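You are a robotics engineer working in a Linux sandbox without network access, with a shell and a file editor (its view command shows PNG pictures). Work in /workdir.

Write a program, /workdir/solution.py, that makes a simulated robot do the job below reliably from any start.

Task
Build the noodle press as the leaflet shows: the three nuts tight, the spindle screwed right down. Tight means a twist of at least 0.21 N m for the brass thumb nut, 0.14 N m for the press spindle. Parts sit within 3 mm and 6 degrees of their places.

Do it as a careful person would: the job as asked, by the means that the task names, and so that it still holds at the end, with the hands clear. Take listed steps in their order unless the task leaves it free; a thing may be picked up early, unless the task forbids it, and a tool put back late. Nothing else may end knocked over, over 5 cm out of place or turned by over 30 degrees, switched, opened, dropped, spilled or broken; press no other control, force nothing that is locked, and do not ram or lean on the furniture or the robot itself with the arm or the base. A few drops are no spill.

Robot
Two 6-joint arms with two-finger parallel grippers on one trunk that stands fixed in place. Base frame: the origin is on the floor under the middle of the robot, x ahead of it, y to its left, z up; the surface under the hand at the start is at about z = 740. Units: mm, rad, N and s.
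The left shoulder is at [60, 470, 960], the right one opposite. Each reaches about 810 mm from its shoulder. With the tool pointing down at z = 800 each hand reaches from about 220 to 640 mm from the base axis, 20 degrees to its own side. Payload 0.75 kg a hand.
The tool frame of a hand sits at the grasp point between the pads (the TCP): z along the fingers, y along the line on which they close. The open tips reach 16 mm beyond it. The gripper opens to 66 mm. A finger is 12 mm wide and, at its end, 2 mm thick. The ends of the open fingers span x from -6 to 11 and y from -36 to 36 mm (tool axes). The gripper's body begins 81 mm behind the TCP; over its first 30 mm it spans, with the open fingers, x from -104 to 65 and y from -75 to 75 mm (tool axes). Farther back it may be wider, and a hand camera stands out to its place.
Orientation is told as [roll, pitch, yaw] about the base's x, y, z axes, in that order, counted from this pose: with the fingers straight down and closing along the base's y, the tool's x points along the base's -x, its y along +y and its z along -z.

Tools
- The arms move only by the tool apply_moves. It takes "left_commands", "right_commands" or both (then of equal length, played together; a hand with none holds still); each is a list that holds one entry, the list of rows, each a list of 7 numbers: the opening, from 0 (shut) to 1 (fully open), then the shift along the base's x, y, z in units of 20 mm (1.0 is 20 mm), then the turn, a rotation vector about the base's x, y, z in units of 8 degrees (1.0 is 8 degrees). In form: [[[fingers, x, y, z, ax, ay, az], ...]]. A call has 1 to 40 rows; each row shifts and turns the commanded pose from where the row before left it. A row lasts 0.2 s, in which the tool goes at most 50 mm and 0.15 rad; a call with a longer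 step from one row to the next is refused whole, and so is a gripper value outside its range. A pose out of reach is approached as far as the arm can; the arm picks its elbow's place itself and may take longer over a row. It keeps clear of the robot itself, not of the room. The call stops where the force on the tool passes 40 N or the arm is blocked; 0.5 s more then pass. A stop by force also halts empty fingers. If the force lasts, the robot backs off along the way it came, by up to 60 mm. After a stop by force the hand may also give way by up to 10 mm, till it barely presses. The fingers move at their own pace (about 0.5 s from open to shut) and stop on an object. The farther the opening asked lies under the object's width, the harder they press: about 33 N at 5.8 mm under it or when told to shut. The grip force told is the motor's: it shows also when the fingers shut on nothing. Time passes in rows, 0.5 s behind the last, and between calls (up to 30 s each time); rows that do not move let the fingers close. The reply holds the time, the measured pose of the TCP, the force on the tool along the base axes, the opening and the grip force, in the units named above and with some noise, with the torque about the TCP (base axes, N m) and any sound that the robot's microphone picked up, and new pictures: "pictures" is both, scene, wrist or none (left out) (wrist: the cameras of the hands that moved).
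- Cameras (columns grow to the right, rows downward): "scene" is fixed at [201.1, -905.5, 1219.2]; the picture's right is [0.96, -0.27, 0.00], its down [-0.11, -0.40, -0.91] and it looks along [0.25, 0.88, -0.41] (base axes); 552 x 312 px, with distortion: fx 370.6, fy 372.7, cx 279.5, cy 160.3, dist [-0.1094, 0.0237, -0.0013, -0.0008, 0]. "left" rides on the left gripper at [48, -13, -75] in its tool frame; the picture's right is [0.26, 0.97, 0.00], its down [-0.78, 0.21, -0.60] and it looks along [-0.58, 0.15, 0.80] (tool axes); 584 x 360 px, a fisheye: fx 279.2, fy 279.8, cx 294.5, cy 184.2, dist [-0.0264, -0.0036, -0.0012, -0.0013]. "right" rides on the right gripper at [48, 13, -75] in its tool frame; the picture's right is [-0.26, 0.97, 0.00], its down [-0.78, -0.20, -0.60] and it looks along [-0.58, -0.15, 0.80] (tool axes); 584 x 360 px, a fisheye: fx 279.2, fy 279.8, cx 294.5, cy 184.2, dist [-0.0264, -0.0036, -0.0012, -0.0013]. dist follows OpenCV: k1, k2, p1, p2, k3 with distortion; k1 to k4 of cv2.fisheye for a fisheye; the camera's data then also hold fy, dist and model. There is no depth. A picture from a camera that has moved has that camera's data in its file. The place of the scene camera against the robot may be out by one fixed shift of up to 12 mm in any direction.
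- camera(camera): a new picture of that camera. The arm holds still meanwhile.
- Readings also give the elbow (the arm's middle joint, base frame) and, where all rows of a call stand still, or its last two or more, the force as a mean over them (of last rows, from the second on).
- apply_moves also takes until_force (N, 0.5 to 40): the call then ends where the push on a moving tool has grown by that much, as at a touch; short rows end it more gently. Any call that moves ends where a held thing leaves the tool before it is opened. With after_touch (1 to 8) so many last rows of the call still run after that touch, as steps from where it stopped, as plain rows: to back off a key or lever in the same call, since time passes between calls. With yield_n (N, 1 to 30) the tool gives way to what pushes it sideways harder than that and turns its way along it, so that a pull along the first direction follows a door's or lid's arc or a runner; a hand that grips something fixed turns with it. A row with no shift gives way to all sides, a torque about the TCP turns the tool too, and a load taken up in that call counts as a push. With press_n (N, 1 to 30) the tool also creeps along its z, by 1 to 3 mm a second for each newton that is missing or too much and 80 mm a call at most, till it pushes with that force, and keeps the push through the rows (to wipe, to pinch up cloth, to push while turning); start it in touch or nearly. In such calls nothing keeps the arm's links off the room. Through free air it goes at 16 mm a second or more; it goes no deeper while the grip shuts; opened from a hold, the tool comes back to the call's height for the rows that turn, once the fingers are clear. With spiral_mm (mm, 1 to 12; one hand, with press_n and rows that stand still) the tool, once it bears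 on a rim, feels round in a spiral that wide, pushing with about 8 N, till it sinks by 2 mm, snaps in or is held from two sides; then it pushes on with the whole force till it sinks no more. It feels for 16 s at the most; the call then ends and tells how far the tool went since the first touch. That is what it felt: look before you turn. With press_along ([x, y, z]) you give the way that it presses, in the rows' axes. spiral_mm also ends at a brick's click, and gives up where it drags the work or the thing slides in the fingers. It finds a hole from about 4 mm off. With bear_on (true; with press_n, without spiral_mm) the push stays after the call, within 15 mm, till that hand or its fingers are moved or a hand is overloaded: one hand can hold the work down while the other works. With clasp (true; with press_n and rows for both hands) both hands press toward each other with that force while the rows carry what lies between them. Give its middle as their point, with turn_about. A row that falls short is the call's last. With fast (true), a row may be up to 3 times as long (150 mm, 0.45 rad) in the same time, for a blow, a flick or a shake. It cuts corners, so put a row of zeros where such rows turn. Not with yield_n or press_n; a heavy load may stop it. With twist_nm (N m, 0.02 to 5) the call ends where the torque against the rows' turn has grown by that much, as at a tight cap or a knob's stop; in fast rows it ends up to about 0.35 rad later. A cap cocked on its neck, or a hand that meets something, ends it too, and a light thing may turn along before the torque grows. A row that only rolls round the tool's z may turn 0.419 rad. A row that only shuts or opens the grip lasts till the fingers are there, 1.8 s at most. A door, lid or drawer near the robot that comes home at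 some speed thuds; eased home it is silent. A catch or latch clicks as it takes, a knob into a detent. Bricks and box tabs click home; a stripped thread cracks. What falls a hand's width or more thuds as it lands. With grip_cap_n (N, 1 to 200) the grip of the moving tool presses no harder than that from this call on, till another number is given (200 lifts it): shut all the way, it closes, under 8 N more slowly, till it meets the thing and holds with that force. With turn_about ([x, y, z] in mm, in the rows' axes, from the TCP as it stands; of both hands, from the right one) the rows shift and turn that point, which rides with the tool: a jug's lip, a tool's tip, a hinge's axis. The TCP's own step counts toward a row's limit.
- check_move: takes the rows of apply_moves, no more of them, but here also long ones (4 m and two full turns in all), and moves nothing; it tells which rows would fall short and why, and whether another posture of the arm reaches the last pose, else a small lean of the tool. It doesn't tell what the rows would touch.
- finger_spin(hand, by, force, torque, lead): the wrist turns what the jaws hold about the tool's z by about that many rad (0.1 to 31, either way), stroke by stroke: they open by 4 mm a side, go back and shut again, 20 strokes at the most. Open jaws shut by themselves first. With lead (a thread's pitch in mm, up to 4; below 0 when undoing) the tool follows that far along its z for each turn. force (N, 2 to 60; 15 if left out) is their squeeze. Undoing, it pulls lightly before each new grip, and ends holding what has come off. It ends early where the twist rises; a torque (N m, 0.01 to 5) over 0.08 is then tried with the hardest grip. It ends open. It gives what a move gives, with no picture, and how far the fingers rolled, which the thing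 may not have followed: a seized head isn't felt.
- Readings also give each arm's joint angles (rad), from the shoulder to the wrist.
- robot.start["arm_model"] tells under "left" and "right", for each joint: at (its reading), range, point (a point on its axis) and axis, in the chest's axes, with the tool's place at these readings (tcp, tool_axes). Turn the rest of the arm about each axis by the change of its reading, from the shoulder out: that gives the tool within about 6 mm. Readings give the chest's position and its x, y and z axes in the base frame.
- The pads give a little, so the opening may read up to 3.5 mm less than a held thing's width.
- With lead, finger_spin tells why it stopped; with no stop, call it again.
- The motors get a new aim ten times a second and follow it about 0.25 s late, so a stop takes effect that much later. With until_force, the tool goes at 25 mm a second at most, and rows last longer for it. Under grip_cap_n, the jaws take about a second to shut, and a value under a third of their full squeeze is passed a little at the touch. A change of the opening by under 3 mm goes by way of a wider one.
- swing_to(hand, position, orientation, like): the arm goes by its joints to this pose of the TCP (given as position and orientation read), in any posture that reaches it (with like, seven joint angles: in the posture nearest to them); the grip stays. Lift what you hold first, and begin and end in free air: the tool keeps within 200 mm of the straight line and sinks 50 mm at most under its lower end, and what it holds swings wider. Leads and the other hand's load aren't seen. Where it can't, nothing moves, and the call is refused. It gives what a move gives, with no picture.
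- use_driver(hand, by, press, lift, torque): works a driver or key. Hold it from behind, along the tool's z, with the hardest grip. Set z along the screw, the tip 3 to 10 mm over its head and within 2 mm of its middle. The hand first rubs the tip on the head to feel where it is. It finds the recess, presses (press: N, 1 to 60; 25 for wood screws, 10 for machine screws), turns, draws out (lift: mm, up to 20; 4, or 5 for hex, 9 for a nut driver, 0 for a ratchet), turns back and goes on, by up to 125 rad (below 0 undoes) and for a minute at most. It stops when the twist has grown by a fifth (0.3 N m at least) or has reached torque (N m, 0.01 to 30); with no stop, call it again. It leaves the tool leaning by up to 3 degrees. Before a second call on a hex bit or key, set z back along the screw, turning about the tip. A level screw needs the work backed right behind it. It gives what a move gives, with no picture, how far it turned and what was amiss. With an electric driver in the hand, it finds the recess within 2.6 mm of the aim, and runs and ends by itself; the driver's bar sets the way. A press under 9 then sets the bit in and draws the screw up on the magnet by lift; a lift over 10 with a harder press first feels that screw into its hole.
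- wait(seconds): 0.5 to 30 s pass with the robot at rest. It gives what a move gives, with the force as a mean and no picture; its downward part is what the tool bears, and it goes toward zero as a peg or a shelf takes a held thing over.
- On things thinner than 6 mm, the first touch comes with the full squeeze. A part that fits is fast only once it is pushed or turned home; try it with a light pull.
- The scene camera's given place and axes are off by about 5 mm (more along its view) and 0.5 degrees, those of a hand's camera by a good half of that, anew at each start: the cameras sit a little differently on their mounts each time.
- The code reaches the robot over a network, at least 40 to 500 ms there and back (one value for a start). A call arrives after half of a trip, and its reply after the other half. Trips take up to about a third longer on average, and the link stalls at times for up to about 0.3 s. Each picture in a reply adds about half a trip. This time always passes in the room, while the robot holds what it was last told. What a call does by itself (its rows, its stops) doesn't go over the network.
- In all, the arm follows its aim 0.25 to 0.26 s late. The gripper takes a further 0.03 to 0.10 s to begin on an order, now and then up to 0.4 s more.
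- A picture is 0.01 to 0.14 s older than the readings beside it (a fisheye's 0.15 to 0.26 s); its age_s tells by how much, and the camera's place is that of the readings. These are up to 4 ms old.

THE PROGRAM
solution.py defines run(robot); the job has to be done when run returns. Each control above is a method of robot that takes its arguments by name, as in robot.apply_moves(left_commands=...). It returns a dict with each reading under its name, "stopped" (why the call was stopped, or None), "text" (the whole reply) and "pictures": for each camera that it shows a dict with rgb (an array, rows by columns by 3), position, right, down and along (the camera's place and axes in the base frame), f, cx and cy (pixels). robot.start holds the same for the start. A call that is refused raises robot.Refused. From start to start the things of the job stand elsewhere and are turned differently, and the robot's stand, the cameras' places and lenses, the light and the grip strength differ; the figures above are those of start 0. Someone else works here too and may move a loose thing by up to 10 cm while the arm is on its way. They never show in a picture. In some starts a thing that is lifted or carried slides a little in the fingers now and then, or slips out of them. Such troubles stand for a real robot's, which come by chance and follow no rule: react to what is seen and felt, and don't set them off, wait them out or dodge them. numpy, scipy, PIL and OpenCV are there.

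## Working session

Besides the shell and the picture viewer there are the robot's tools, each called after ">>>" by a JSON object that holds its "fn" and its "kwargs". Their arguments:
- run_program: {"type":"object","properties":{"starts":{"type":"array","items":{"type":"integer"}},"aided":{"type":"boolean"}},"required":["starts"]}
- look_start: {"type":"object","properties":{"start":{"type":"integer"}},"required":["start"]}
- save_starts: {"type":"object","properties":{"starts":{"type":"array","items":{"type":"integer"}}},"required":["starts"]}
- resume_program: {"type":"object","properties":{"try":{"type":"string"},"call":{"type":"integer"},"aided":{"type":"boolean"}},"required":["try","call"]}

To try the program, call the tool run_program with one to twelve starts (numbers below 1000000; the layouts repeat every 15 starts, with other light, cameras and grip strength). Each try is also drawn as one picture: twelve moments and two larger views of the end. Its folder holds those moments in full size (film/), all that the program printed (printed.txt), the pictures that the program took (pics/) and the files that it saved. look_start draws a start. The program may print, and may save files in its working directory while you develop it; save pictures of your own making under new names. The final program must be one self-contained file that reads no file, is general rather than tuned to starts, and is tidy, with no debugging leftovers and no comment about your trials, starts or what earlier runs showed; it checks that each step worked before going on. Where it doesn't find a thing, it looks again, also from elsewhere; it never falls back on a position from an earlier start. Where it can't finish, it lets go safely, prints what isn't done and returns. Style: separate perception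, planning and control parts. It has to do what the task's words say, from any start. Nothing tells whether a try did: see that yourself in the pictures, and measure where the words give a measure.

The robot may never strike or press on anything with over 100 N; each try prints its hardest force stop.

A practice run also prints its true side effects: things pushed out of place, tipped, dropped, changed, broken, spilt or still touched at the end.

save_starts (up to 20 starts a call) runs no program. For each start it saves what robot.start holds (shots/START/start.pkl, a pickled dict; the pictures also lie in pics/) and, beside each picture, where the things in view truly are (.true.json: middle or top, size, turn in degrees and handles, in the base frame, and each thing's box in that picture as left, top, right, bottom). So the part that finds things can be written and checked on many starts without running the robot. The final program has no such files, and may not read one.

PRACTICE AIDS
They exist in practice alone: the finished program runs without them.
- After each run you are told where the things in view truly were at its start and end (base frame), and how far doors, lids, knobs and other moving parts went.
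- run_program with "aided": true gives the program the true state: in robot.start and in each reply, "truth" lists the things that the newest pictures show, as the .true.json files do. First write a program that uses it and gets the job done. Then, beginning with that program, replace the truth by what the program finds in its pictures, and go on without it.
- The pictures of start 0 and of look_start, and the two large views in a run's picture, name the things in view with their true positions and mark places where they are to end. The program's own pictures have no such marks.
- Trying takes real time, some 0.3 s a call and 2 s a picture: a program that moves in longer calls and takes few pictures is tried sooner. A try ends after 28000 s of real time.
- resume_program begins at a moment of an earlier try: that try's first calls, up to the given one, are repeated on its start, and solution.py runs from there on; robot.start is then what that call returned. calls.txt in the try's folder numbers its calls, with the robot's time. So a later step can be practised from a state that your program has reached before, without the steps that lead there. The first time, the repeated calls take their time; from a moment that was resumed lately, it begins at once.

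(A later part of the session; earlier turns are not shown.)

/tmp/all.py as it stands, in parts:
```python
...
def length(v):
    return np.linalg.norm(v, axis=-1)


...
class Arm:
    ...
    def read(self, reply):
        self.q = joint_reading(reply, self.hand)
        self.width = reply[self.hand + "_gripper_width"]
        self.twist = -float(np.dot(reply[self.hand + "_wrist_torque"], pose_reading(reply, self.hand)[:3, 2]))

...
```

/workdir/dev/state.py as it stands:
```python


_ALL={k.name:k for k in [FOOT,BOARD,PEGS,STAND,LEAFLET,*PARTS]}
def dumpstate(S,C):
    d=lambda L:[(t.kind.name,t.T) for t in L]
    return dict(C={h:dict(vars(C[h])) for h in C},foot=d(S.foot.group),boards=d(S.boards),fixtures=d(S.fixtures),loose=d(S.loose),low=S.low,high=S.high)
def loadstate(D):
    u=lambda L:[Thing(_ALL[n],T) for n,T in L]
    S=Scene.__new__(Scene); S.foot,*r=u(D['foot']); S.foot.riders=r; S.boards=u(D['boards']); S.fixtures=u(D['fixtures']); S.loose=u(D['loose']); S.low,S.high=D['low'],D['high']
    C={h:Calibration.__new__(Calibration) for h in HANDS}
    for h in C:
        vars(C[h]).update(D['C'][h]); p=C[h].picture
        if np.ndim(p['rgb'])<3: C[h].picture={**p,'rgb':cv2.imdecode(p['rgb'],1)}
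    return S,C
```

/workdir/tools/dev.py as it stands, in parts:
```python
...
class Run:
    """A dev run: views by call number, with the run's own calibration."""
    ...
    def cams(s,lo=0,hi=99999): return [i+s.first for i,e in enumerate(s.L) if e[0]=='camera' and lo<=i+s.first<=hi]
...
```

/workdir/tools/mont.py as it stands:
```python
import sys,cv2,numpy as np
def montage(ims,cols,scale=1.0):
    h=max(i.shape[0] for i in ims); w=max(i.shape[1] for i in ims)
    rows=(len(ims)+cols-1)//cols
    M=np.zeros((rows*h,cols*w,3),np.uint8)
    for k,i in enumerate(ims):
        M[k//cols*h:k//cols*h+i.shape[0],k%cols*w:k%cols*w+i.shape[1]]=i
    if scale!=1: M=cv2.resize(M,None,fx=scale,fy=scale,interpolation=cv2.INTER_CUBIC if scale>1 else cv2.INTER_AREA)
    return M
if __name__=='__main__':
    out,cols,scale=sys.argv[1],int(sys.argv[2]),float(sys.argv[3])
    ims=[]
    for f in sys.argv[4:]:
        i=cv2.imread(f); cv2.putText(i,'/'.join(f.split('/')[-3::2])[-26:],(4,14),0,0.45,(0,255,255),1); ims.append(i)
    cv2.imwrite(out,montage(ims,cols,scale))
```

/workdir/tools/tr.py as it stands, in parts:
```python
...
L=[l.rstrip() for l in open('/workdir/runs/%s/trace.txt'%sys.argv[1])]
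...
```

```bash
cd /workdir && python tools/tr.py 021_start87 4 | head -80; python - <<'EOF'
import sys
exec(open('/workdir/tools/dev.py').read())
R=Run('021_start87'); last=None
for n in R.cams():
    for t in R.L[n-R.first][2]['truth']:
        if t['name']=='catch dish':
            f=[u for u in R.L[n-R.first][2]['truth'] if 'foot' in u['name']]
            if f:
                d=(np.array(t['centre'])-f[0]['centre']).round()
                if last is None or length(d-last)>2.5: print(n,t['centre'],t['tilt'],d); last=d
EOF
```

```text
27 41s CARRY right long (380.8,-88.3,770) t0.0 err(-1.2,-2.3,0) t0 lean 0>0 w18 to (403,-254,750) DOWN drop 0
30 80s track 0.39 long (380.7,-89.1,770.5) t0.0 err(-1.3,-3.1,0.5) t0
33 86s close True w17.4 miss (-1,-0.1,-2.1)(0.3,-0.1,-0.2)
34 88s stopped: stopped in row 9 (right hand): the held thing left the tool ['02'] {}
34 88s !! SETBACK the right arm was stopped in row 9 (right hand): the held thing left the tool
88 216s DRAG right 1 (-200,72,0) (359.1,-85)
210 469s CARRY left holder (607.4,250.7,754) t0.0 err(-0.7,0.1,0) t0 lean 24>24 w10 to (350,-96,812) drop 15
290 645s track 0.53 foot (347.4,-94.7,813) t0.2 err(-3.6,0.3,-1) t0
290 645s seat gap (-3,-0.8,-73.5)(-1.2,3.3,-1) miss (0.5,0.2,5.7)(-0.5,-0.2,0.2) w9.7
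290 645s wiggle, miss (0.5,0.2,5.7)(-0.5,-0.2,0.2)
291 649s stopped: stopped in row 10 (left hand): the held thing left the tool ['0.03'] {}
291 649s !! SETBACK the left arm was stopped in row 10 (left hand): the held thing left the tool
291 649s RECOVER [349.8 -96.1 813.5]
303 680s track 0.61 foot (349.6,-97.7,814.5) t0.2 err(-1.4,-2.7,0.5) t0
303 680s track 0.57 short (273.6,-213.7,763.1) t0.0 err(-1.4,-3.7,1.1) t0
303 680s hint 0.07 holder (350.8,-95.2,804.4) t4.6 err(-18.1,-13.4,30.4) t17 gap (1.4,2,-12.6)(-3.5,3,0.6)
303 680s !! SETBACK no way to take the holder to its place
333 759s track 0.63 nut (520.2,130.9,756.2) t0.0 err(-1.8,-1.1,-0.8) t0
333 759s track 0.70 nut (448.9,65.5,757) t0.0 err(-1.1,-1.5,0) t0
333 759s track 0.68 short (274,-213.8,763.5) t0.0 err(-1,-3.8,1.5) t0
333 759s track 0.57 holder (365.7,-86.5,769.8) t19.5 err(-3.2,-4.8,-4.2) t17
333 759s !! SETBACK no way to take the holder to its place
366 826s CARRY left holder (367.1,-84.9,772.6) t19.5 err(-1.8,-3.2,-1.4) t17 lean 38>24 w17 to (349,-97,813) drop 0
370 847s track 0.71 holder (368,-80,775.6) t17.3 err(-0.9,1.7,1.6) t17
373 852s track 0.71 holder (368.4,-80.4,777.3) t16.7 err(-0.6,1.3,3.3) t17
380 866s close True w17.5 miss (2.6,-1.5,9.9)(-0.6,-0.3,0.3)
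381 874s stopped: stopped in row 33 (left hand): the held thing left the tool ['06'] {}
381 874s !! SETBACK the left arm was stopped in row 33 (left hand): the held thing left the tool
583 1294s CARRY left nut (521.1,131.9,757.9) t0.0 err(-0.9,-0.1,0.9) t0 lean 0>0 w28 to (308,66,750) DOWN drop 0
591 1313s close True w27.6 miss (1.1,-0.1,2.3)(-0.1,-0.1,0)
593 1319s held 0.47 nut (306.7,66.8,784) t0.9 err(-1.3,-0.2,-2) t2 slid (0.8,0.2,0.9)(0.3,-0.8,0)
596 1326s let go, miss (-0.2,-0.5,1.9)(0.2,0,0) w27.6
599 1329s track 0.51 nut (308.3,65.5,755.6) t0.0 err(-1.7,-0.5,-1.4) t0
599 1329s !! SETBACK no way to take the nut to its place
624 1395s seated 0.69 nut (366.1,-165.4,890.9) t0.6 err(-0.9,-2.4,-0.1) t0 gap (0.8,0.3,-1.1)(0.1,0.8,0)
624 1395s SCREW nut (281.6,-76.7,891.3) t0.4 err(-3.4,0.3,-0.7) t27
627 1405s track 0.68 foot (349.8,-98,814.8) t0.5 err(-1.2,-3,0.8) t0
627 1405s screw 0.20 nut (282.1,-79.2,880.6) t0.5 err(-2.9,-2.2,-11.4) t27 gap (0.3,-1.2,-1.7)(0,0.1,0.1)
627 1405s !! SETBACK the nut is not on its thread
655 1473s SCREW nut (401.7,-49.3,890.6) t0.2 err(-0.3,-2.3,-0.4) t0
732 1636s SCREW nut (364.5,-167.2,890.8) t0.5 err(-2.5,-4.2,-0.2) t0
802 1779s SCREW nut (281.7,-76.7,890.3) t0.6 err(-2.3,-2.7,-0.7) t0
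892 1963s SCREW spindle (348.8,-98.2,902.1) t0.3 err(-1.2,-3.2,-0.9) t0
994 2140s END cpu 218 rss 248
2 [316.0, -452.0, 761.0] 0 [-212. -361.  -53.]
105 [316.0, -452.0, 761.0] 0 [ -35. -357.  -53.]
114 [352.0, -93.0, 916.0] 0 [  1.   2. 102.]
116 [354.0, -95.0, 783.0] 4 [  3.   0. -31.]
119 [350.0, -94.0, 780.0] 1 [ -1.   1. -34.]
122 [353.0, -90.0, 767.0] 2 [  2.   5. -47.]
124 [350.0, -95.0, 777.0] 1 [ -1.   0. -37.]
130 [350.0, -96.0, 767.0] 1 [ -1.  -1. -47.]
134 [350.0, -95.0, 764.0] 0 [ -1.   0. -50.]
297 [331.0, -94.0, 769.0] 8 [-20.   1. -45.]
386 [350.0, -89.0, 778.0] 27 [ -1.   6. -36.]
401 [332.0, -97.0, 767.0] 0 [-19.  -2. -47.]
```

```bash
cd /workdir; ls; wc -l src/*; ls runs 2>/dev/null | tail -20
```

```text
bak
dev
pics
runs
shots
solution.py
src
start0
tools
view
    19 src/00_head.py
   211 src/10_geometry.py
   203 src/20_models.py
   224 src/30_view.py
    24 src/31_sweep.py
   141 src/32_ground.py
   173 src/34_parts.py
   157 src/36_scene.py
   461 src/40_planning.py
    87 src/42_drag.py
   204 src/50_control.py
   473 src/60_job.py
  2377 total
019_start65
019_start67
019_start68
019_start69
019_start70
019_start73
019_start74
020_start77
021_start75
021_start76
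021_start79
021_start80
021_start81
021_start82
021_start83
021_start84
021_start86
021_start87
021_start88
021_start92
```

```bash
cd /workdir; cat src/50_control.py
```

```text
# ======================================================================================
# Control: rows for soft arms
# ======================================================================================

FRICTION_LAG = np.array([5, 10, 8.5, 2.5, 2.5, 5.5]) * 1e-3
DITHER = np.outer([2, -2, 1.5, -1.5, 1, -1, 0], FRICTION_LAG * [1, 1, -1, 1, -1, 1])
ROW_TURN, ROW_SHIFT, ROW_ROLL, ROWS_PER_CALL = 0.14, 46.0, 0.41, 40


def sag(q):
    """How far the joints hang below their command under the arm's own weight."""
    fore = q[1] + q[2]
    hand = math.sin(fore) * math.cos(q[4]) + math.cos(fore) * math.sin(q[4]) * math.cos(q[3])
    elbow = 5.0 * math.sin(fore) + 0.9 * hand
    return np.array([0, 8.4 * math.sin(q[1] + ELBOW_BEND) + elbow, elbow, 0, 0, 0]) * 2e-3


def eased(count):
    t = np.arange(1, count + 1) / count
    return t if count < 3 else 0.4 * t + 0.3 * (1 - np.cos(np.pi * t))


class Arm:
    """One arm. `goal` is where its joints are meant to be, `q` where they were read, `twist` the torque against driving a screw."""

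    def __init__(self, robot, hand):
        self.robot, self.hand = robot, hand
        self.calibration = Calibration(hand, robot.start)
        self.opening, self.load, self.in_hand, self.parked = FULL_OPENING, None, None, False
        self.read(robot.start)
        self.rebase()

    def read(self, reply):
        self.q = joint_reading(reply, self.hand)
        self.width = reply[self.hand + "_gripper_width"]
        self.twist = -float(np.dot(reply[self.hand + "_wrist_torque"], pose_reading(reply, self.hand)[:3, 2]))

    def rebase(self, limp=False):
        """Takes up the command where a stop has left it."""
        self.goal, self.trim = self.q, np.zeros(6)
        self.command = forward(self.hand, self.q if limp else self.q - sag(self.q))[2]
        self.sent = self.goal, self.command

    def rewind(self):
        """Forgets rows that were made but never sent."""
        self.goal, self.command = self.sent

    @property
    def tool(self):
        return self.calibration.tool(self.q)

    @property
    def aim(self):
        return self.calibration.tool(self.goal)

    @property
    def roll(self):
        """The last joint's goal, which falls as a screw is driven home."""
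        return SIDE[self.hand] * self.goal[5]

    @property
    def outwards(self):
        """The level directions away from the shoulder and across that, and the upward one."""
        return rot_z(heading(self.aim[:3, 3] - SHOULDER[self.hand])).T

    @property
    def miss(self):
        return twist_between(self.aim, self.tool)

    def row(self, twist=np.zeros(6)):
        self.command = nudged(self.command, twist)
        return np.r_[self.opening / FULL_OPENING, twist[3:] / 20, np.degrees(twist[:3]) / 8].tolist()

    def rows_toward(self, q):
        twist = twist_between(self.command, nudged(forward(self.hand, q - sag(q))[2], self.trim))
        count = 1 + int(max(length(twist[:3]) / ROW_TURN, length(twist[3:]) / ROW_SHIFT))
        return [self.row(twist / count) for _ in range(count)]

    def rows_along(self, path):
        """Rows that lead each joint along the path by as much as its friction holds it back."""
        rows = []
        for q in path:
            rows += self.rows_toward(q + FRICTION_LAG * np.clip((q - self.goal) / 0.002, -1, 1))
            self.goal = q
        return rows

    def rows_rest(self):
        """Rows that drop that lead, so that a shake leaves the joints where they are."""
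        return self.rows_toward(self.goal)

    def rows_dither(self):
        """Rows that shake the joints free of their friction."""
        return [row for offset in DITHER for row in self.rows_toward(self.goal + offset)] + [self.row()]

    def rows_wiggle(self, radius):
        """Rows that rub the load round while it bears on something, against the outward push that comes with bearing."""
        rows = self.rows_rest()
        centre = self.command[:3, 3] - self.outwards[0] * 0.25 * max(0.0, self.miss[5])
        for t in np.linspace(0, 1, 13)[1:]:
            point = centre + radius * math.sin(np.pi * t) ** 0.6 * rot_z(2 * TURN * t)[:, 0]
            rows.append(self.row(np.r_[0, 0, 0, point - self.command[:3, 3]]))
        return rows

    def path_through(self, stations):
        """Evenly paced joint angles from the goal through the stations."""
        corners = np.array([self.goal, *stations])
        fine = np.concatenate([np.linspace(a, b, 8, endpoint=False) for a, b in zip(corners, corners[1:])] + [corners[-1:]])
        poses = [forward(self.hand, q)[2] for q in fine]
        steps = np.array([twist_between(a, b) for a, b in zip(poses, poses[1:])])
        time = np.r_[0, np.cumsum(np.maximum(length(steps[:, :3]) / 0.095, length(steps[:, 3:]) / 32) + 1e-6)]
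        moments = eased(int(time[-1]) + 1) * time[-1]
        return np.stack([np.interp(moments, time, column) for column in fine.T], 1)

    def path_to(self, target, pace):
        """Joint angles along the straight line to a tool pose."""
        start = self.aim
        twist = twist_between(start, target)
        count = 1 + int(max(length(twist[:3]) / 0.06, length(twist[3:]) / pace))
        path = [self.calibration.joints(nudged(start, twist * t)) for t in eased(count)]
        if any(q is None for q in path):
            raise Setback("a pose lies out of reach")
        return path

    def rows_line(self, target, pace=16.0):
        return self.rows_along(self.path_to(target, pace))

    def rows_up(self, rise, pace=12.0):
        """Rows that lift the tool straight up, as far as the arm reaches."""
        path = [self.calibration.joints(shifted(self.aim, Z * rise * t)) for t in eased(1 + int(rise / pace))] if rise > 0 else []
        return self.rows_along(itertools.takewhile(lambda q: q is not None and q[2] > 0.3, path))

    def go(self, rows, hold=0):
        """Plays rows that nothing is meant to stop."""
        stopped = play({self: rows + [self.row()] * hold})
        if stopped:
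            raise Setback("the %s arm was %s" % (self.hand, stopped))

    def feel_down(self, farthest):
        """Sinks till the tool or its load meets something."""
        count = 1 + int(farthest / 5)
        play({self: [self.row(np.r_[0, 0, 0, -Z * farthest / count]) for _ in range(count)]}, until_force=12)
        self.rebase(limp=True)

    def settle(self, rows=(), tolerance=0.6, rounds=3):
        """Plays the rows, then trims the command till the readings meet the goal."""
        rows = list(rows)
        for _ in range(rounds):
            self.go(rows + self.rows_dither())
            miss, rows = self.miss, []
            aside = miss[3:] + (np.cross(miss[:3], self.tool[:3, :3] @ self.in_hand[:3, 3]) if self.load else 0)
            if length(aside[:2]) < tolerance and abs(miss[5]) < 1.5 + tolerance and length(miss[:3]) < 0.012 * tolerance:
                break
            limit = np.repeat([0.05, 12.0], 3)
            self.trim = np.clip(self.trim - miss * [0.8, 0.8, 0.8, 1, 1, 0.7], -limit, limit)

    def nestle(self, rounds):
        """Settles where the fingers may touch something, and forgets the trim that this took."""
        trim = self.trim
        self.settle(tolerance=1.4, rounds=rounds)
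        self.trim = trim

    def set_opening(self, opening):
        self.opening = min(max(opening, 0.0), FULL_OPENING)
        self.go([self.row()])

    def close_on(self, width):
        """Shuts the fingers, and tells whether they hold something of that width."""
        self.set_opening(0)
        return self.holds(width)

    def holds(self, width):
        return max(1.0, width - 4.5) < self.width < width + 3.0

    def rows_roll(self, angle, pace=ROW_ROLL):
        """Rows that turn the last joint alone; a positive angle drives a screw home."""
        count = 1 + int(abs(angle) / pace)
        self.goal = self.goal + [0, 0, 0, 0, 0, -SIDE[self.hand] * angle]
        return [self.row(np.r_[self.command[:3, 2] * angle / count, 0, 0, 0]) for _ in range(count)]

    def look(self):
        picture = self.robot.camera(camera=self.hand)["pictures"][self.hand]
        return View(picture, self.calibration, self.q, self.width)


def play(rows, **options):
    """Sends the rows of one or both arms; returns why they were stopped, or None."""
    robot, count = next(iter(rows)).robot, max(len(r) for r in rows.values())
    rows = {arm: r + [arm.row()] * (count - len(r)) for arm, r in rows.items()}
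    for first in range(0, count, ROWS_PER_CALL):
        commands = {arm.hand + "_commands": [r[first:first + ROWS_PER_CALL]] for arm, r in rows.items()}
        try:
            reply = robot.apply_moves(**commands, **options)
        except robot.Refused as refusal:
            reply = {**robot.wait(seconds=0.5), "stopped": "refused: %s" % refusal}
        for arm in rows:
            arm.read(reply)
            arm.sent = arm.goal, arm.command
            if reply["stopped"]:
                arm.rebase(limp="now the measured one" in reply["stopped"])
        if reply["stopped"]:
            return reply["stopped"]
    return None
```

```bash
cd /workdir; cat src/60_job.py
```

```text
# ======================================================================================
# The job
# ======================================================================================

# Places from which the left hand looks at the table, as x, y, z, lean and roll; the right hand's are their mirror images.
STATIONS = [(500, 560, 980, 0.1, 1.4), (420, 560, 980, -0.15, 2.0), (520, 400, 980, 0.35, 2.7), (430, 300, 1000, 0.0, 1.4),
            (290, 390, 1000, -0.15, 0.0), (560, 210, 990, 0.45, -2.7), (400, 10, 990, 0.45, -2.7), (390, 130, 1000, 0.0, -1.4),
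            (270, 170, 1000, -0.15, 0.0)]
PARKED = (330, 420, 1030, 0.0, 0.0)
PATIENCE = 22
# The places at which a part is tried in its seat, as steps away from the shoulder and sideways; a push drifts outward.
PECKS = np.array(sorted(grid(span(4, 2), span(3.4, 1.7), [0]), key=length)[:13]) - 0.5 * X

# The heights are those of the part's underside above the table when it is home, and of the TCP above that underside.
# A stroke ends where the twist has grown by `stop`; `tight` is the twist that the task asks for.
Thread = collections.namedtuple("Thread", "pitch home tcp width opening period lift stop tight")
THREADS = {NUT: Thread(1.25, 135.0, 21.0, 28.0, 48.0, 0.1, 8.0, 0.19, 0.21),
           SPINDLE: Thread(1.5, 122.0, 58.0, 21.8, 38.0, np.pi, 29.0, 0.145, 0.14)}
AIMED_TWIST, TWIST_DOUBT = 0.32, 0.06


def station_pose(hand, x, y, z, lean, roll):
    return outward(hand, np.array([x, y * SIDE[hand], z], float), lean, roll * SIDE[hand])


class Job:
    def __init__(self, robot):
        self.arms = {hand: Arm(robot, hand) for hand in HANDS}
        self.scene = self.planner = self.focus = None
        self.tight, self.surveys, self.drags, self.burdened = [], 0, 0, 0

    # ---------------------------------------------------------------- getting about

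    def rows_to(self, arm, tool):
        """Rows that take a hand to a pose by a clear way, once the other arm is out of it."""
        end = arm.calibration.joints(tool)
        if end is None:
            raise Setback("a pose lies out of reach")
        rows, arm.parked = [], False
        for q in route(self.scene, arm.calibration, arm.goal, end, max(arm.opening, arm.width), arm.load, arm.in_hand):
            rows += arm.rows_along(arm.path_through([q])) if abs(q - arm.goal).max() > 1e-6 else []
        return rows

    def park(self, arm):
        if not arm.parked:
            arm.go(self.rows_to(arm, station_pose(arm.hand, *PARKED)), hold=1)
            arm.parked = True

    def call_up(self, hand, opening):
        """Gives the table over to one arm, and opens its fingers."""
        self.park(self.arms[HANDS[hand == HANDS[0]]])
        arm = self.arms[hand]
        arm.opening = opening
        return arm

    def withdraw(self, arm, opening, part):
        """Lets go of a part and draws the fingers off it."""
        arm.set_opening(opening)
        arm.load = None
        arm.go(arm.rows_line(hover_over(arm.aim, part), pace=10), hold=2)

    # ---------------------------------------------------------------- looking

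    def tour(self):
        """Views of the whole table from both hands, each time from slightly other places."""
        if self.scene:
            for arm in self.arms.values():
                self.park(arm)
        other = np.array([25 * math.sin(2.1 * self.surveys), 30 * math.sin(4 * self.surveys), 0, 0, 0])
        self.surveys += 1
        views = []
        for pair in zip(STATIONS, STATIONS[::-1]):
            rows = {}
            for arm, station in zip(self.arms.values(), pair):
                arm.opening, arm.parked = FULL_OPENING, False
                q = backward(arm.hand, station_pose(arm.hand, *(station + other)))
                rows[arm] = arm.rows_along(arm.path_through([q])) + [arm.row()]
            if play(rows):
                raise Setback("the arms were stopped while looking round")
            views += [arm.look() for arm in rows]
        return views

    def glance(self, point):
        """A few views of one place from the nearest hand."""
        arm = self.call_up(nearest_hand(point), FULL_OPENING)

        def remoteness(station):
            camera = station_pose(arm.hand, *station) @ arm.calibration.mount()
            return length(point - camera[:3, 3]) / max(0.05, unit(point - camera[:3, 3]) @ camera[:3, 2]) ** 3

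        views = []
        for station in sorted(sorted(STATIONS, key=remoteness)[:4], key=lambda station: station[4]):
            arm.go(self.rows_to(arm, station_pose(arm.hand, *station)), hold=1)
            views.append(arm.look())
        return views

    def survey(self):
        if self.scene is None:
            self.scene = Scene(self.tour())
            self.planner = Planner(self.scene, {hand: arm.calibration for hand, arm in self.arms.items()})
        else:
            self.scene.review(self.tour(), self.planner.likely_places())

    def find_foot_in(self, view):
        scene = self.scene
        if scene.track_foot([view]) < FAINTLY_SEEN and len(view.edges(scene.foot, scene.things)[0]) > 80:
            raise Setback("the press foot is not where it was")

    # ---------------------------------------------------------------- taking and putting

    def take(self, arm, carry):
        part, grip = carry.part, carry.grip
        part.T, self.focus = carry.take.T, carry.part.middle
        arm.settle(self.rows_to(arm, hover_over(part.T @ grip.tool, part)), rounds=1)
        for _ in range(3):
            before = part.middle
            if self.scene.track_part([arm.look()], part) < CLEARLY_SEEN:
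                raise Setback("the %s is not where it was" % part.kind.name)
            arm.settle(arm.rows_line(hover_over(part.T @ grip.tool, part)), tolerance=1.2, rounds=2)
            if length(part.middle - before) < 5:
                break
        arm.go(arm.rows_line(shifted(part.T @ grip.tool, -Z), pace=8), hold=3)
        if length(arm.miss[3:5]) > 2.5 or arm.miss[5] > 2.5:
            arm.nestle(2)
        if part.kind is HOLDER:
            arm.go(arm.rows_line(shifted(arm.aim, -Z * 3.5), pace=2), hold=1)
        if not arm.close_on(grip.width):
            self.withdraw(arm, carry.take.opening, part)
            raise Setback("the fingers missed the %s" % part.kind.name)
        arm.load, arm.in_hand = part, inverse(grip.tool)

    def rows_lift(self, arm):
        """Rows that lift the load straight up, off any peg; on the rods it is levelled first, so that it does not jam."""
        T, kind, rows = arm.aim @ arm.in_hand, arm.load.kind, []
        on_press = length((T - self.scene.foot.T)[:2, 3]) < FOOT_RADIUS - 10
        if on_press and kind in SNUG_PARTS and 0.03 < tilt_of(T) < 0.35:
            T = levelled(kind, T)
            rows = arm.rows_line(T @ inverse(arm.in_hand), pace=4)
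        return rows + arm.rows_up((TABLE_Z + ROD_TOP + 14 if on_press else BOARD_Z + 36) - carried(T, kind.hull)[:, 2].min())

    def sight_load(self, arm):
        """Looks at the load, and measures how it sits in the fingers."""
        view, part = arm.look(), arm.load
        part.T = view.tool @ arm.in_hand
        if self.scene.track_held(view, part, arm.in_hand) > FAINTLY_SEEN:
            arm.in_hand = inverse(view.tool) @ part.T
        else:
            part.T = view.tool @ arm.in_hand
        return view

    def set_down(self, arm, spot, width):
        """Sets the load on the ground in the pose given."""
        part = arm.load
        arm.settle(self.rows_lift(arm) + self.rows_to(arm, shifted(spot, Z * 24) @ inverse(arm.in_hand)), rounds=1)
        self.focus = spot[:3, 3]
        self.sight_load(arm)
        tool = squared_up(part.T, spot, 0) @ inverse(arm.in_hand)
        arm.settle(arm.rows_line(shifted(tool, Z * 12)), tolerance=1.5, rounds=2)
        arm.go(arm.rows_line(shifted(tool, -Z * 3), pace=4), hold=3)
        part.T = tool @ arm.in_hand
        self.withdraw(arm, width + 2 * RELEASE_GAP + 4, part)
        if self.scene.track_part([arm.look()], part) < FAINTLY_SEEN:
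            raise Setback("the %s did not stay where it was set down" % part.kind.name)

    def over_seat(self, arm, step, key, height):
        """The tool pose that holds the load over its seat, with its underside at that height above the table."""
        T = squared_up(arm.aim @ arm.in_hand, self.planner.seat_pose(step, key), seat_spokes(step))
        return T @ pose(p=Z * (height - step.rest)) @ inverse(arm.in_hand)

    def sight_seat(self, arm, step, key):
        """Looks at the load and its seat; returns the twist that would bring the one into the other."""
        view = self.sight_load(arm)
        self.find_foot_in(view)
        for guide in self.scene.mounted(step.guide):
            self.scene.track([view], guide, IN_ITS_SEAT, 2.0)
        return twist_between(arm.load.T, squared_up(arm.load.T, self.planner.seat_pose(step, key), seat_spokes(step)))

    def line_up(self, arm, step, key, height):
        """Brings the load over its seat till the picture shows it near."""
        for _ in range(4):
            gap = self.sight_seat(arm, step, key)
            if length(gap[3:5]) < 4.5 and length(gap[:3]) < 0.06:
                return
            arm.settle(arm.rows_line(self.over_seat(arm, step, key, height)), tolerance=1.0, rounds=2)

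    def enter(self, arm, step, key, grip):
        """Gets the load's first millimetres into its seat, trying places round about where it is blocked."""
        aim_off = np.zeros(3)
        for peck in PECKS:
            self.line_up(arm, step, key, step.entry + LOOKING_GAP)
            if tilt_of(arm.in_hand @ grip.tool) > 0.12:
                T = self.over_seat(arm, step, key, step.rest) @ arm.in_hand
                self.planner.check_room(arm.hand, arm.load, Grip(inverse(arm.in_hand), grip.width), step, T)
            aside = aim_off if step.kind is DISH else peck @ arm.outwards
            arm.settle(arm.rows_line(shifted(self.over_seat(arm, step, key, step.entry + 7), aside), pace=6), tolerance=0.6, rounds=4)
            if self.push_in(arm, step, key):
                return
            aim_off = np.clip(aim_off + 0.6 * (self.planner.seat_pose(step, key) - arm.load.T)[:3, 3] * [1, 1, 0], -4, 4)
            arm.go(arm.rows_up(step.probe + LOOKING_GAP, pace=6), hold=2)
        raise Setback("the %s does not go into its place" % step.kind.name)

    def push_in(self, arm, step, key):
        """Pushes the load down, wiggling it while it is caught on the way in; tells whether it has entered."""
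        arm.go(arm.rows_line(shifted(arm.aim, -Z * (7 + step.probe)), pace=3), hold=2)
        for radius in (3.5, 5.0, 6.0):
            if arm.miss[5] > 4.5 and step.kind is not DISH:
                arm.go(arm.rows_wiggle(radius), hold=2)
            self.sight_seat(arm, step, key)
            depths = entry_depths(step, arm.load.T, self.planner.seat_pose(step, key))
            if depths.min() > 3.0 or depths.max() < 1.3 or arm.miss[5] < 4.5:
                break
        return depths.min() > 3.0

    def lower(self, arm, step, key, drop):
        """Slides the load down its guide, a stretch at a time, as far as it goes with a light push."""
        first, last = step.entry - step.probe, step.rest + (drop or -2.5)
        for height in np.linspace(first, last, 2 + int((first - last) / 18))[1:] if step.rest < first else ():
            if step.kind is CUP and height < step.rest + 6:
                arm.settle(arm.rows_line(self.over_seat(arm, step, key, step.rest + 6), pace=9), tolerance=0.8, rounds=2)
            arm.go(arm.rows_line(self.over_seat(arm, step, key, height), pace=9), hold=2)
            for radius in (4.0, 5.5):
                if arm.miss[5] > 7:
                    arm.go(arm.rows_wiggle(radius), hold=2)
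            if arm.miss[5] > 12:
                break
        if arm.miss[5] > 4:
            arm.go(arm.rows_up(arm.miss[5] - 3), hold=1)

    def mount(self, arm, step, put, grip):
        """Puts the load into its seat."""
        part, key = arm.load, put.seat
        above = max(step.entry, ROD_TOP) + LOOKING_GAP
        arm.settle(self.rows_lift(arm) + self.rows_to(arm, shifted(put.T, Z * (above - step.rest)) @ inverse(arm.in_hand)), rounds=1)
        self.focus = self.scene.foot.middle
        if step.entry < ROD_TOP:
            self.line_up(arm, step, key, above)
            arm.settle(arm.rows_line(self.over_seat(arm, step, key, step.entry + LOOKING_GAP)), rounds=1)
        self.enter(arm, step, key, grip)
        self.lower(arm, step, key, put.drop)
        part.T = arm.tool @ arm.in_hand
        self.withdraw(arm, grip.width + 2 * RELEASE_GAP, part)
        self.check_seat(arm, part, step, key)

    def check_seat(self, arm, part, step, key):
        view, released = arm.look(), part.T
        part.T = squared_up(released, self.planner.seat_pose(step, key), seat_spokes(step))
        self.find_foot_in(view)
        seat = squared_up(released, self.planner.seat_pose(step, key), seat_spokes(step))
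        score = self.scene.track_seated(view, part, seat, max(0, released[2, 3] - seat[2, 3]) + 6)
        if score < FAINTLY_SEEN or not self.adopt(part, step, seat):
            raise Setback("the %s does not sit in its place" % part.kind.name)

    def adopt(self, part, step, seat):
        """Counts a part as mounted if it lies in the seat."""
        if part.kind is not step.kind or not sits(step, part.T, seat):
            return False
        T = squared_up(part.T, seat, seat_spokes(step))
        part.T = shifted(T, (part.T - T)[:3, 3] * [1, 1, 0] * (step.entry < ROD_TOP))
        self.scene.loose.remove(part)
        self.scene.foot.riders.append(part)
        return True

    def carry_out(self, carry):
        """Takes a part and puts it down; the way of holding it counts as a failure till that has worked."""
        way = carry.part.kind, carry.hand, carry.grip.lean
        self.planner.failures[way] += 1
        arm = self.call_up(carry.hand, carry.take.opening)
        self.take(arm, carry)
        if carry.step is SET_DOWN:
            self.set_down(arm, carry.put.T, carry.grip.width)
        else:
            self.mount(arm, carry.step, carry.put, carry.grip)
        self.planner.failures[way] -= 1

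    # ---------------------------------------------------------------- drawing the foot nearer

    def draw_foot(self, drag):
        arm, foot, rod = self.call_up(drag.hand, 40.0), self.scene.foot, RODS[drag.rod]
        self.focus, self.drags = foot.middle, self.drags + 1
        rise = Z * (TABLE_Z + ROD_TOP + 36 - drag.tool[2, 3])
        expected = (foot.T @ rod)[:3, 3]
        arm.settle(self.rows_to(arm, shifted(drag.tool, rise)), rounds=1)
        self.find_foot_in(arm.look())
        pin = (foot.T @ rod)[:3, 3]
        tool = shifted(drag.tool, (pin - expected) * [1, 1, 0])
        arm.settle(arm.rows_line(shifted(tool, rise)), tolerance=1.5, rounds=2)
        arm.go(arm.rows_line(tool), hold=2)
        arm.set_opening(0)
        held = arm.width > 3
        moved = self.pull(arm, tool, drag.shift) if held else np.zeros(3)
        arm.set_opening(40.0)
        arm.go(arm.rows_line(shifted(arm.aim, rise)), hold=2)
        turn = trailed(foot.T[:2, 3], pin[:2], moved[None, :2])[1][0]
        if self.scene.follow_foot(arm.look(), rod, pin + moved, turn) < FAINTLY_SEEN or not held:
            raise Setback("the press foot did not follow the hand")

    def pull(self, arm, tool, shift):
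        """Draws a held rod along, leading it by as much as the soft arm lags; returns how far it came."""
        moved, lag = np.zeros(3), np.zeros(3)
        for _ in range(9):
            if (shift - moved) @ unit(shift) < 5:
                break
            stretch = unit(shift - moved) * min(40.0, length(shift - moved))
            arm.go(arm.rows_line(shifted(tool, moved + stretch + lag), pace=7), hold=2)
            moved, lag = (arm.tool - tool)[:3, 3] * [1, 1, 0], -arm.miss[3:] * [1, 1, 0]
            lag = unit(lag) * min(length(lag), DRAG_LAG)
        arm.go(arm.rows_line(shifted(tool, moved)) + arm.rows_dither())
        return moved

    # ---------------------------------------------------------------- screwing

    def sight_screw(self, arm, part):
        """Looks at a nut or the spindle; returns how far it still is above its home."""
        view, foot, home = arm.look(), self.scene.foot, THREADS[part.kind].home
        self.find_foot_in(view)
        local = inverse(foot.T) @ part.T
        lowest = foot.T @ shifted(local, Z * (home - local[2, 3]))
        if self.scene.track_screw(view, part, lowest) < FAINTLY_SEEN:
            foot.riders.remove(part)
            raise Setback("the %s is not on its thread" % part.kind.name)
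        return (inverse(foot.T) @ part.T)[2, 3] - home

    def screw(self, part):
        """Turns a nut or the spindle home and tightens it."""
        thread = THREADS[part.kind]
        hand, tool = self.planner.turning_pose(part, thread)
        arm = self.call_up(hand, thread.opening)
        self.focus = self.scene.foot.middle
        arm.settle(self.rows_to(arm, hover_over(tool, part)), rounds=1)
        left = self.sight_screw(arm, part)
        for _ in range(3):
            tool = self.planner.turning_pose(part, thread, [hand])[1]
            arm.settle(arm.rows_along(arm.path_through([arm.calibration.joints(hover_over(tool, part))])), tolerance=1.0)
            self.straddle(arm, arm.rows_line(tool, pace=8))
            twist = self.tighten(arm, thread) if self.turn_home(arm, thread, left) else 0.0
            self.withdraw(arm, thread.opening, part)
            left = self.sight_screw(arm, part)
            if left < 3.2 and twist >= thread.tight + TWIST_DOUBT:
                print("A %s is home, tightened with %.2f N m." % (part.kind.name, twist))
                self.tight.append(part)
                return
        raise Setback("the %s does not go home" % part.kind.name)

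    def straddle(self, arm, rows):
        """Brings the open fingers round a screw's head."""
        arm.go(rows + [arm.row()] + arm.rows_rest())
        if length(arm.miss[3:5]) > 3.0 or abs(arm.miss[5]) > 2.8:
            arm.nestle(3)

    def turn_home(self, arm, thread, left):
        """Turns stroke by stroke till the twist rises, and tells whether it did; ends with open fingers at a stroke's start."""
        met = False
        while not met and left > -5 and arm.close_on(thread.width):
            first, goal, trim = arm.roll, arm.goal, arm.trim
            stroke = first + ROLL_LIMIT - 0.1
            free = min(stroke, max(0.0, left - 1.5) / thread.pitch * TURN)
            arm.go(arm.rows_line(shifted(arm.aim, -Z * (6.0 if left > 7 else 3.0))))
            rows = (arm.rows_roll(free) if free else []) + (arm.rows_roll(stroke - free, 0.2) if free < stroke else [])
            stopped = play({arm: rows}, twist_nm=thread.stop)
            if stopped and "torque" not in stopped:
                raise Setback("the %s arm was %s" % (arm.hand, stopped))
            met, arm.goal, arm.trim = bool(stopped), np.r_[goal[:5], arm.goal[5]], trim
            sink = (first - arm.roll) / TURN * thread.pitch
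            arm.go(arm.rows_rest())
            arm.set_opening(thread.opening)
            back = (ROLL_LIMIT - 0.1 - arm.roll) // thread.period * thread.period
            lift = thread.lift * (back > 0)
            rows = arm.rows_line(shifted(arm.aim, Z * (lift - min(sink, max(left, 0.0)))), pace=12) + arm.rows_rest() + arm.rows_roll(-back)
            self.straddle(arm, rows + (arm.rows_line(shifted(arm.aim, -Z * lift), pace=12) if lift else []))
            left -= sink
        return met

    def tighten(self, arm, thread):
        """Winds on a little at a time while the grip holds; returns the twist that the screw bore, beyond the wrist's own friction."""
        arm.go(arm.rows_roll(0.06), hold=3)
        friction, twist = max(arm.twist, 0.0), 0.0
        if arm.close_on(thread.width):
            while twist < AIMED_TWIST and arm.roll > 0.3 - ROLL_LIMIT and arm.width > thread.width - 2.8:
                arm.go(arm.rows_roll(np.clip(0.6 * (AIMED_TWIST - twist), 0.05, 0.15), 0.08), hold=3)
                twist = max(twist, arm.twist - friction)
        return twist

    # ---------------------------------------------------------------- the order of things

    def next_step(self):
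        """Does the next piece of the job."""
        scene, planner = self.scene, self.planner
        for step in STEPS:
            seats = planner.open_seats(step)
            slack = [part for part in scene.mounted(step.kind) if step.kind in THREADS and part not in self.tight]
            if seats or slack:
                break
        if scene.missing and self.surveys < 3 or seats and not any(part.kind is step.kind for part in scene.loose):
            self.focus = None
            raise Setback("not found: " + ", ".join(kind.name for kind in scene.missing))
        drag = next_drag(planner, np.inf if self.drags else 720.0)
        carry = clearing_carry(planner, drag) if drag else planner.next_carry(step) if seats else None
        if carry:
            self.carry_out(carry)
        elif drag:
            self.draw_foot(drag)
        else:
            self.screw(slack[0])

    def free_hand(self, arm):
        """Empties a hand after a setback and lifts it clear."""
        part = arm.load
        arm.rewind()
        held = part and arm.width > 1.0
        self.burdened += bool(held)
        if held and self.burdened < 4:
            part.T, width = arm.tool @ arm.in_hand, arm.width
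            self.set_down(arm, self.planner.spot_for_load(arm.hand, part, Grip(inverse(arm.in_hand), width, 0)), width)
        elif not arm.parked:
            if held:
                arm.feel_down(carried(arm.tool @ arm.in_hand, part.kind.hull)[:, 2].min() - TABLE_Z + 5)
            if part:
                self.scene.loose.remove(part)
                arm.load, self.focus = None, arm.tool[:3, 3] * [1, 1, 0] + Z * BOARD_Z
            arm.set_opening(max(arm.opening, arm.width + 10))
            lifted = raised(arm.calibration, arm.goal, 40)
            arm.go(arm.rows_along(arm.path_through([arm.goal if lifted is None else lifted])))

    def recover(self):
        """Empties the hands and looks anew, first at the place of the trouble, then everywhere."""
        if self.scene:
            for arm in self.arms.values():
                self.free_hand(arm)
        focus, self.focus, self.burdened = self.focus, None, 0
        if focus is not None:
            self.scene.review(self.glance(focus), self.planner.likely_places(), focus, 190.0)
        if focus is None or self.scene.missing:
            self.survey()
        for (step, seat), part in itertools.product(self.planner.next_seats(), list(self.scene.loose)):
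            self.adopt(part, step, seat)

    def undone(self):
        mounted = self.scene.foot.riders if self.scene else []
        return ["%s a %s" % (verb, kind.name) for verb, kinds, done in (("place", PARTS, mounted), ("tighten", THREADS, self.tight))
                for kind in kinds for _ in range(kind.count - sum(part.kind is kind for part in done))]

    def run(self):
        """Works on till the job is done, or till it has not got any further for a long while."""
        action, least, patience = self.recover, np.inf, PATIENCE
        while self.undone() and patience:
            try:
                action()
                action = self.next_step
            except Setback as setback:
                print("Setback:", setback)
                action = self.recover
            left = len(self.undone())
            least, patience = min(least, left), PATIENCE if left < least else patience - 1
        self.finish()

    def finish(self):
        """Leaves both hands empty and clear of the press, and tells how the job stands."""
        for arm in self.arms.values() if self.scene else ():
            for attempt in range(5):
                try:
                    if attempt or self.undone():
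                        self.free_hand(arm)
                    self.park(arm)
                    break
                except Setback as setback:
                    print("While clearing the %s hand: %s" % (arm.hand, setback))
        print("Not done: " + "; ".join(self.undone()) if self.undone() else "The noodle press is built.")


def run(robot):
    Job(robot).run()
```

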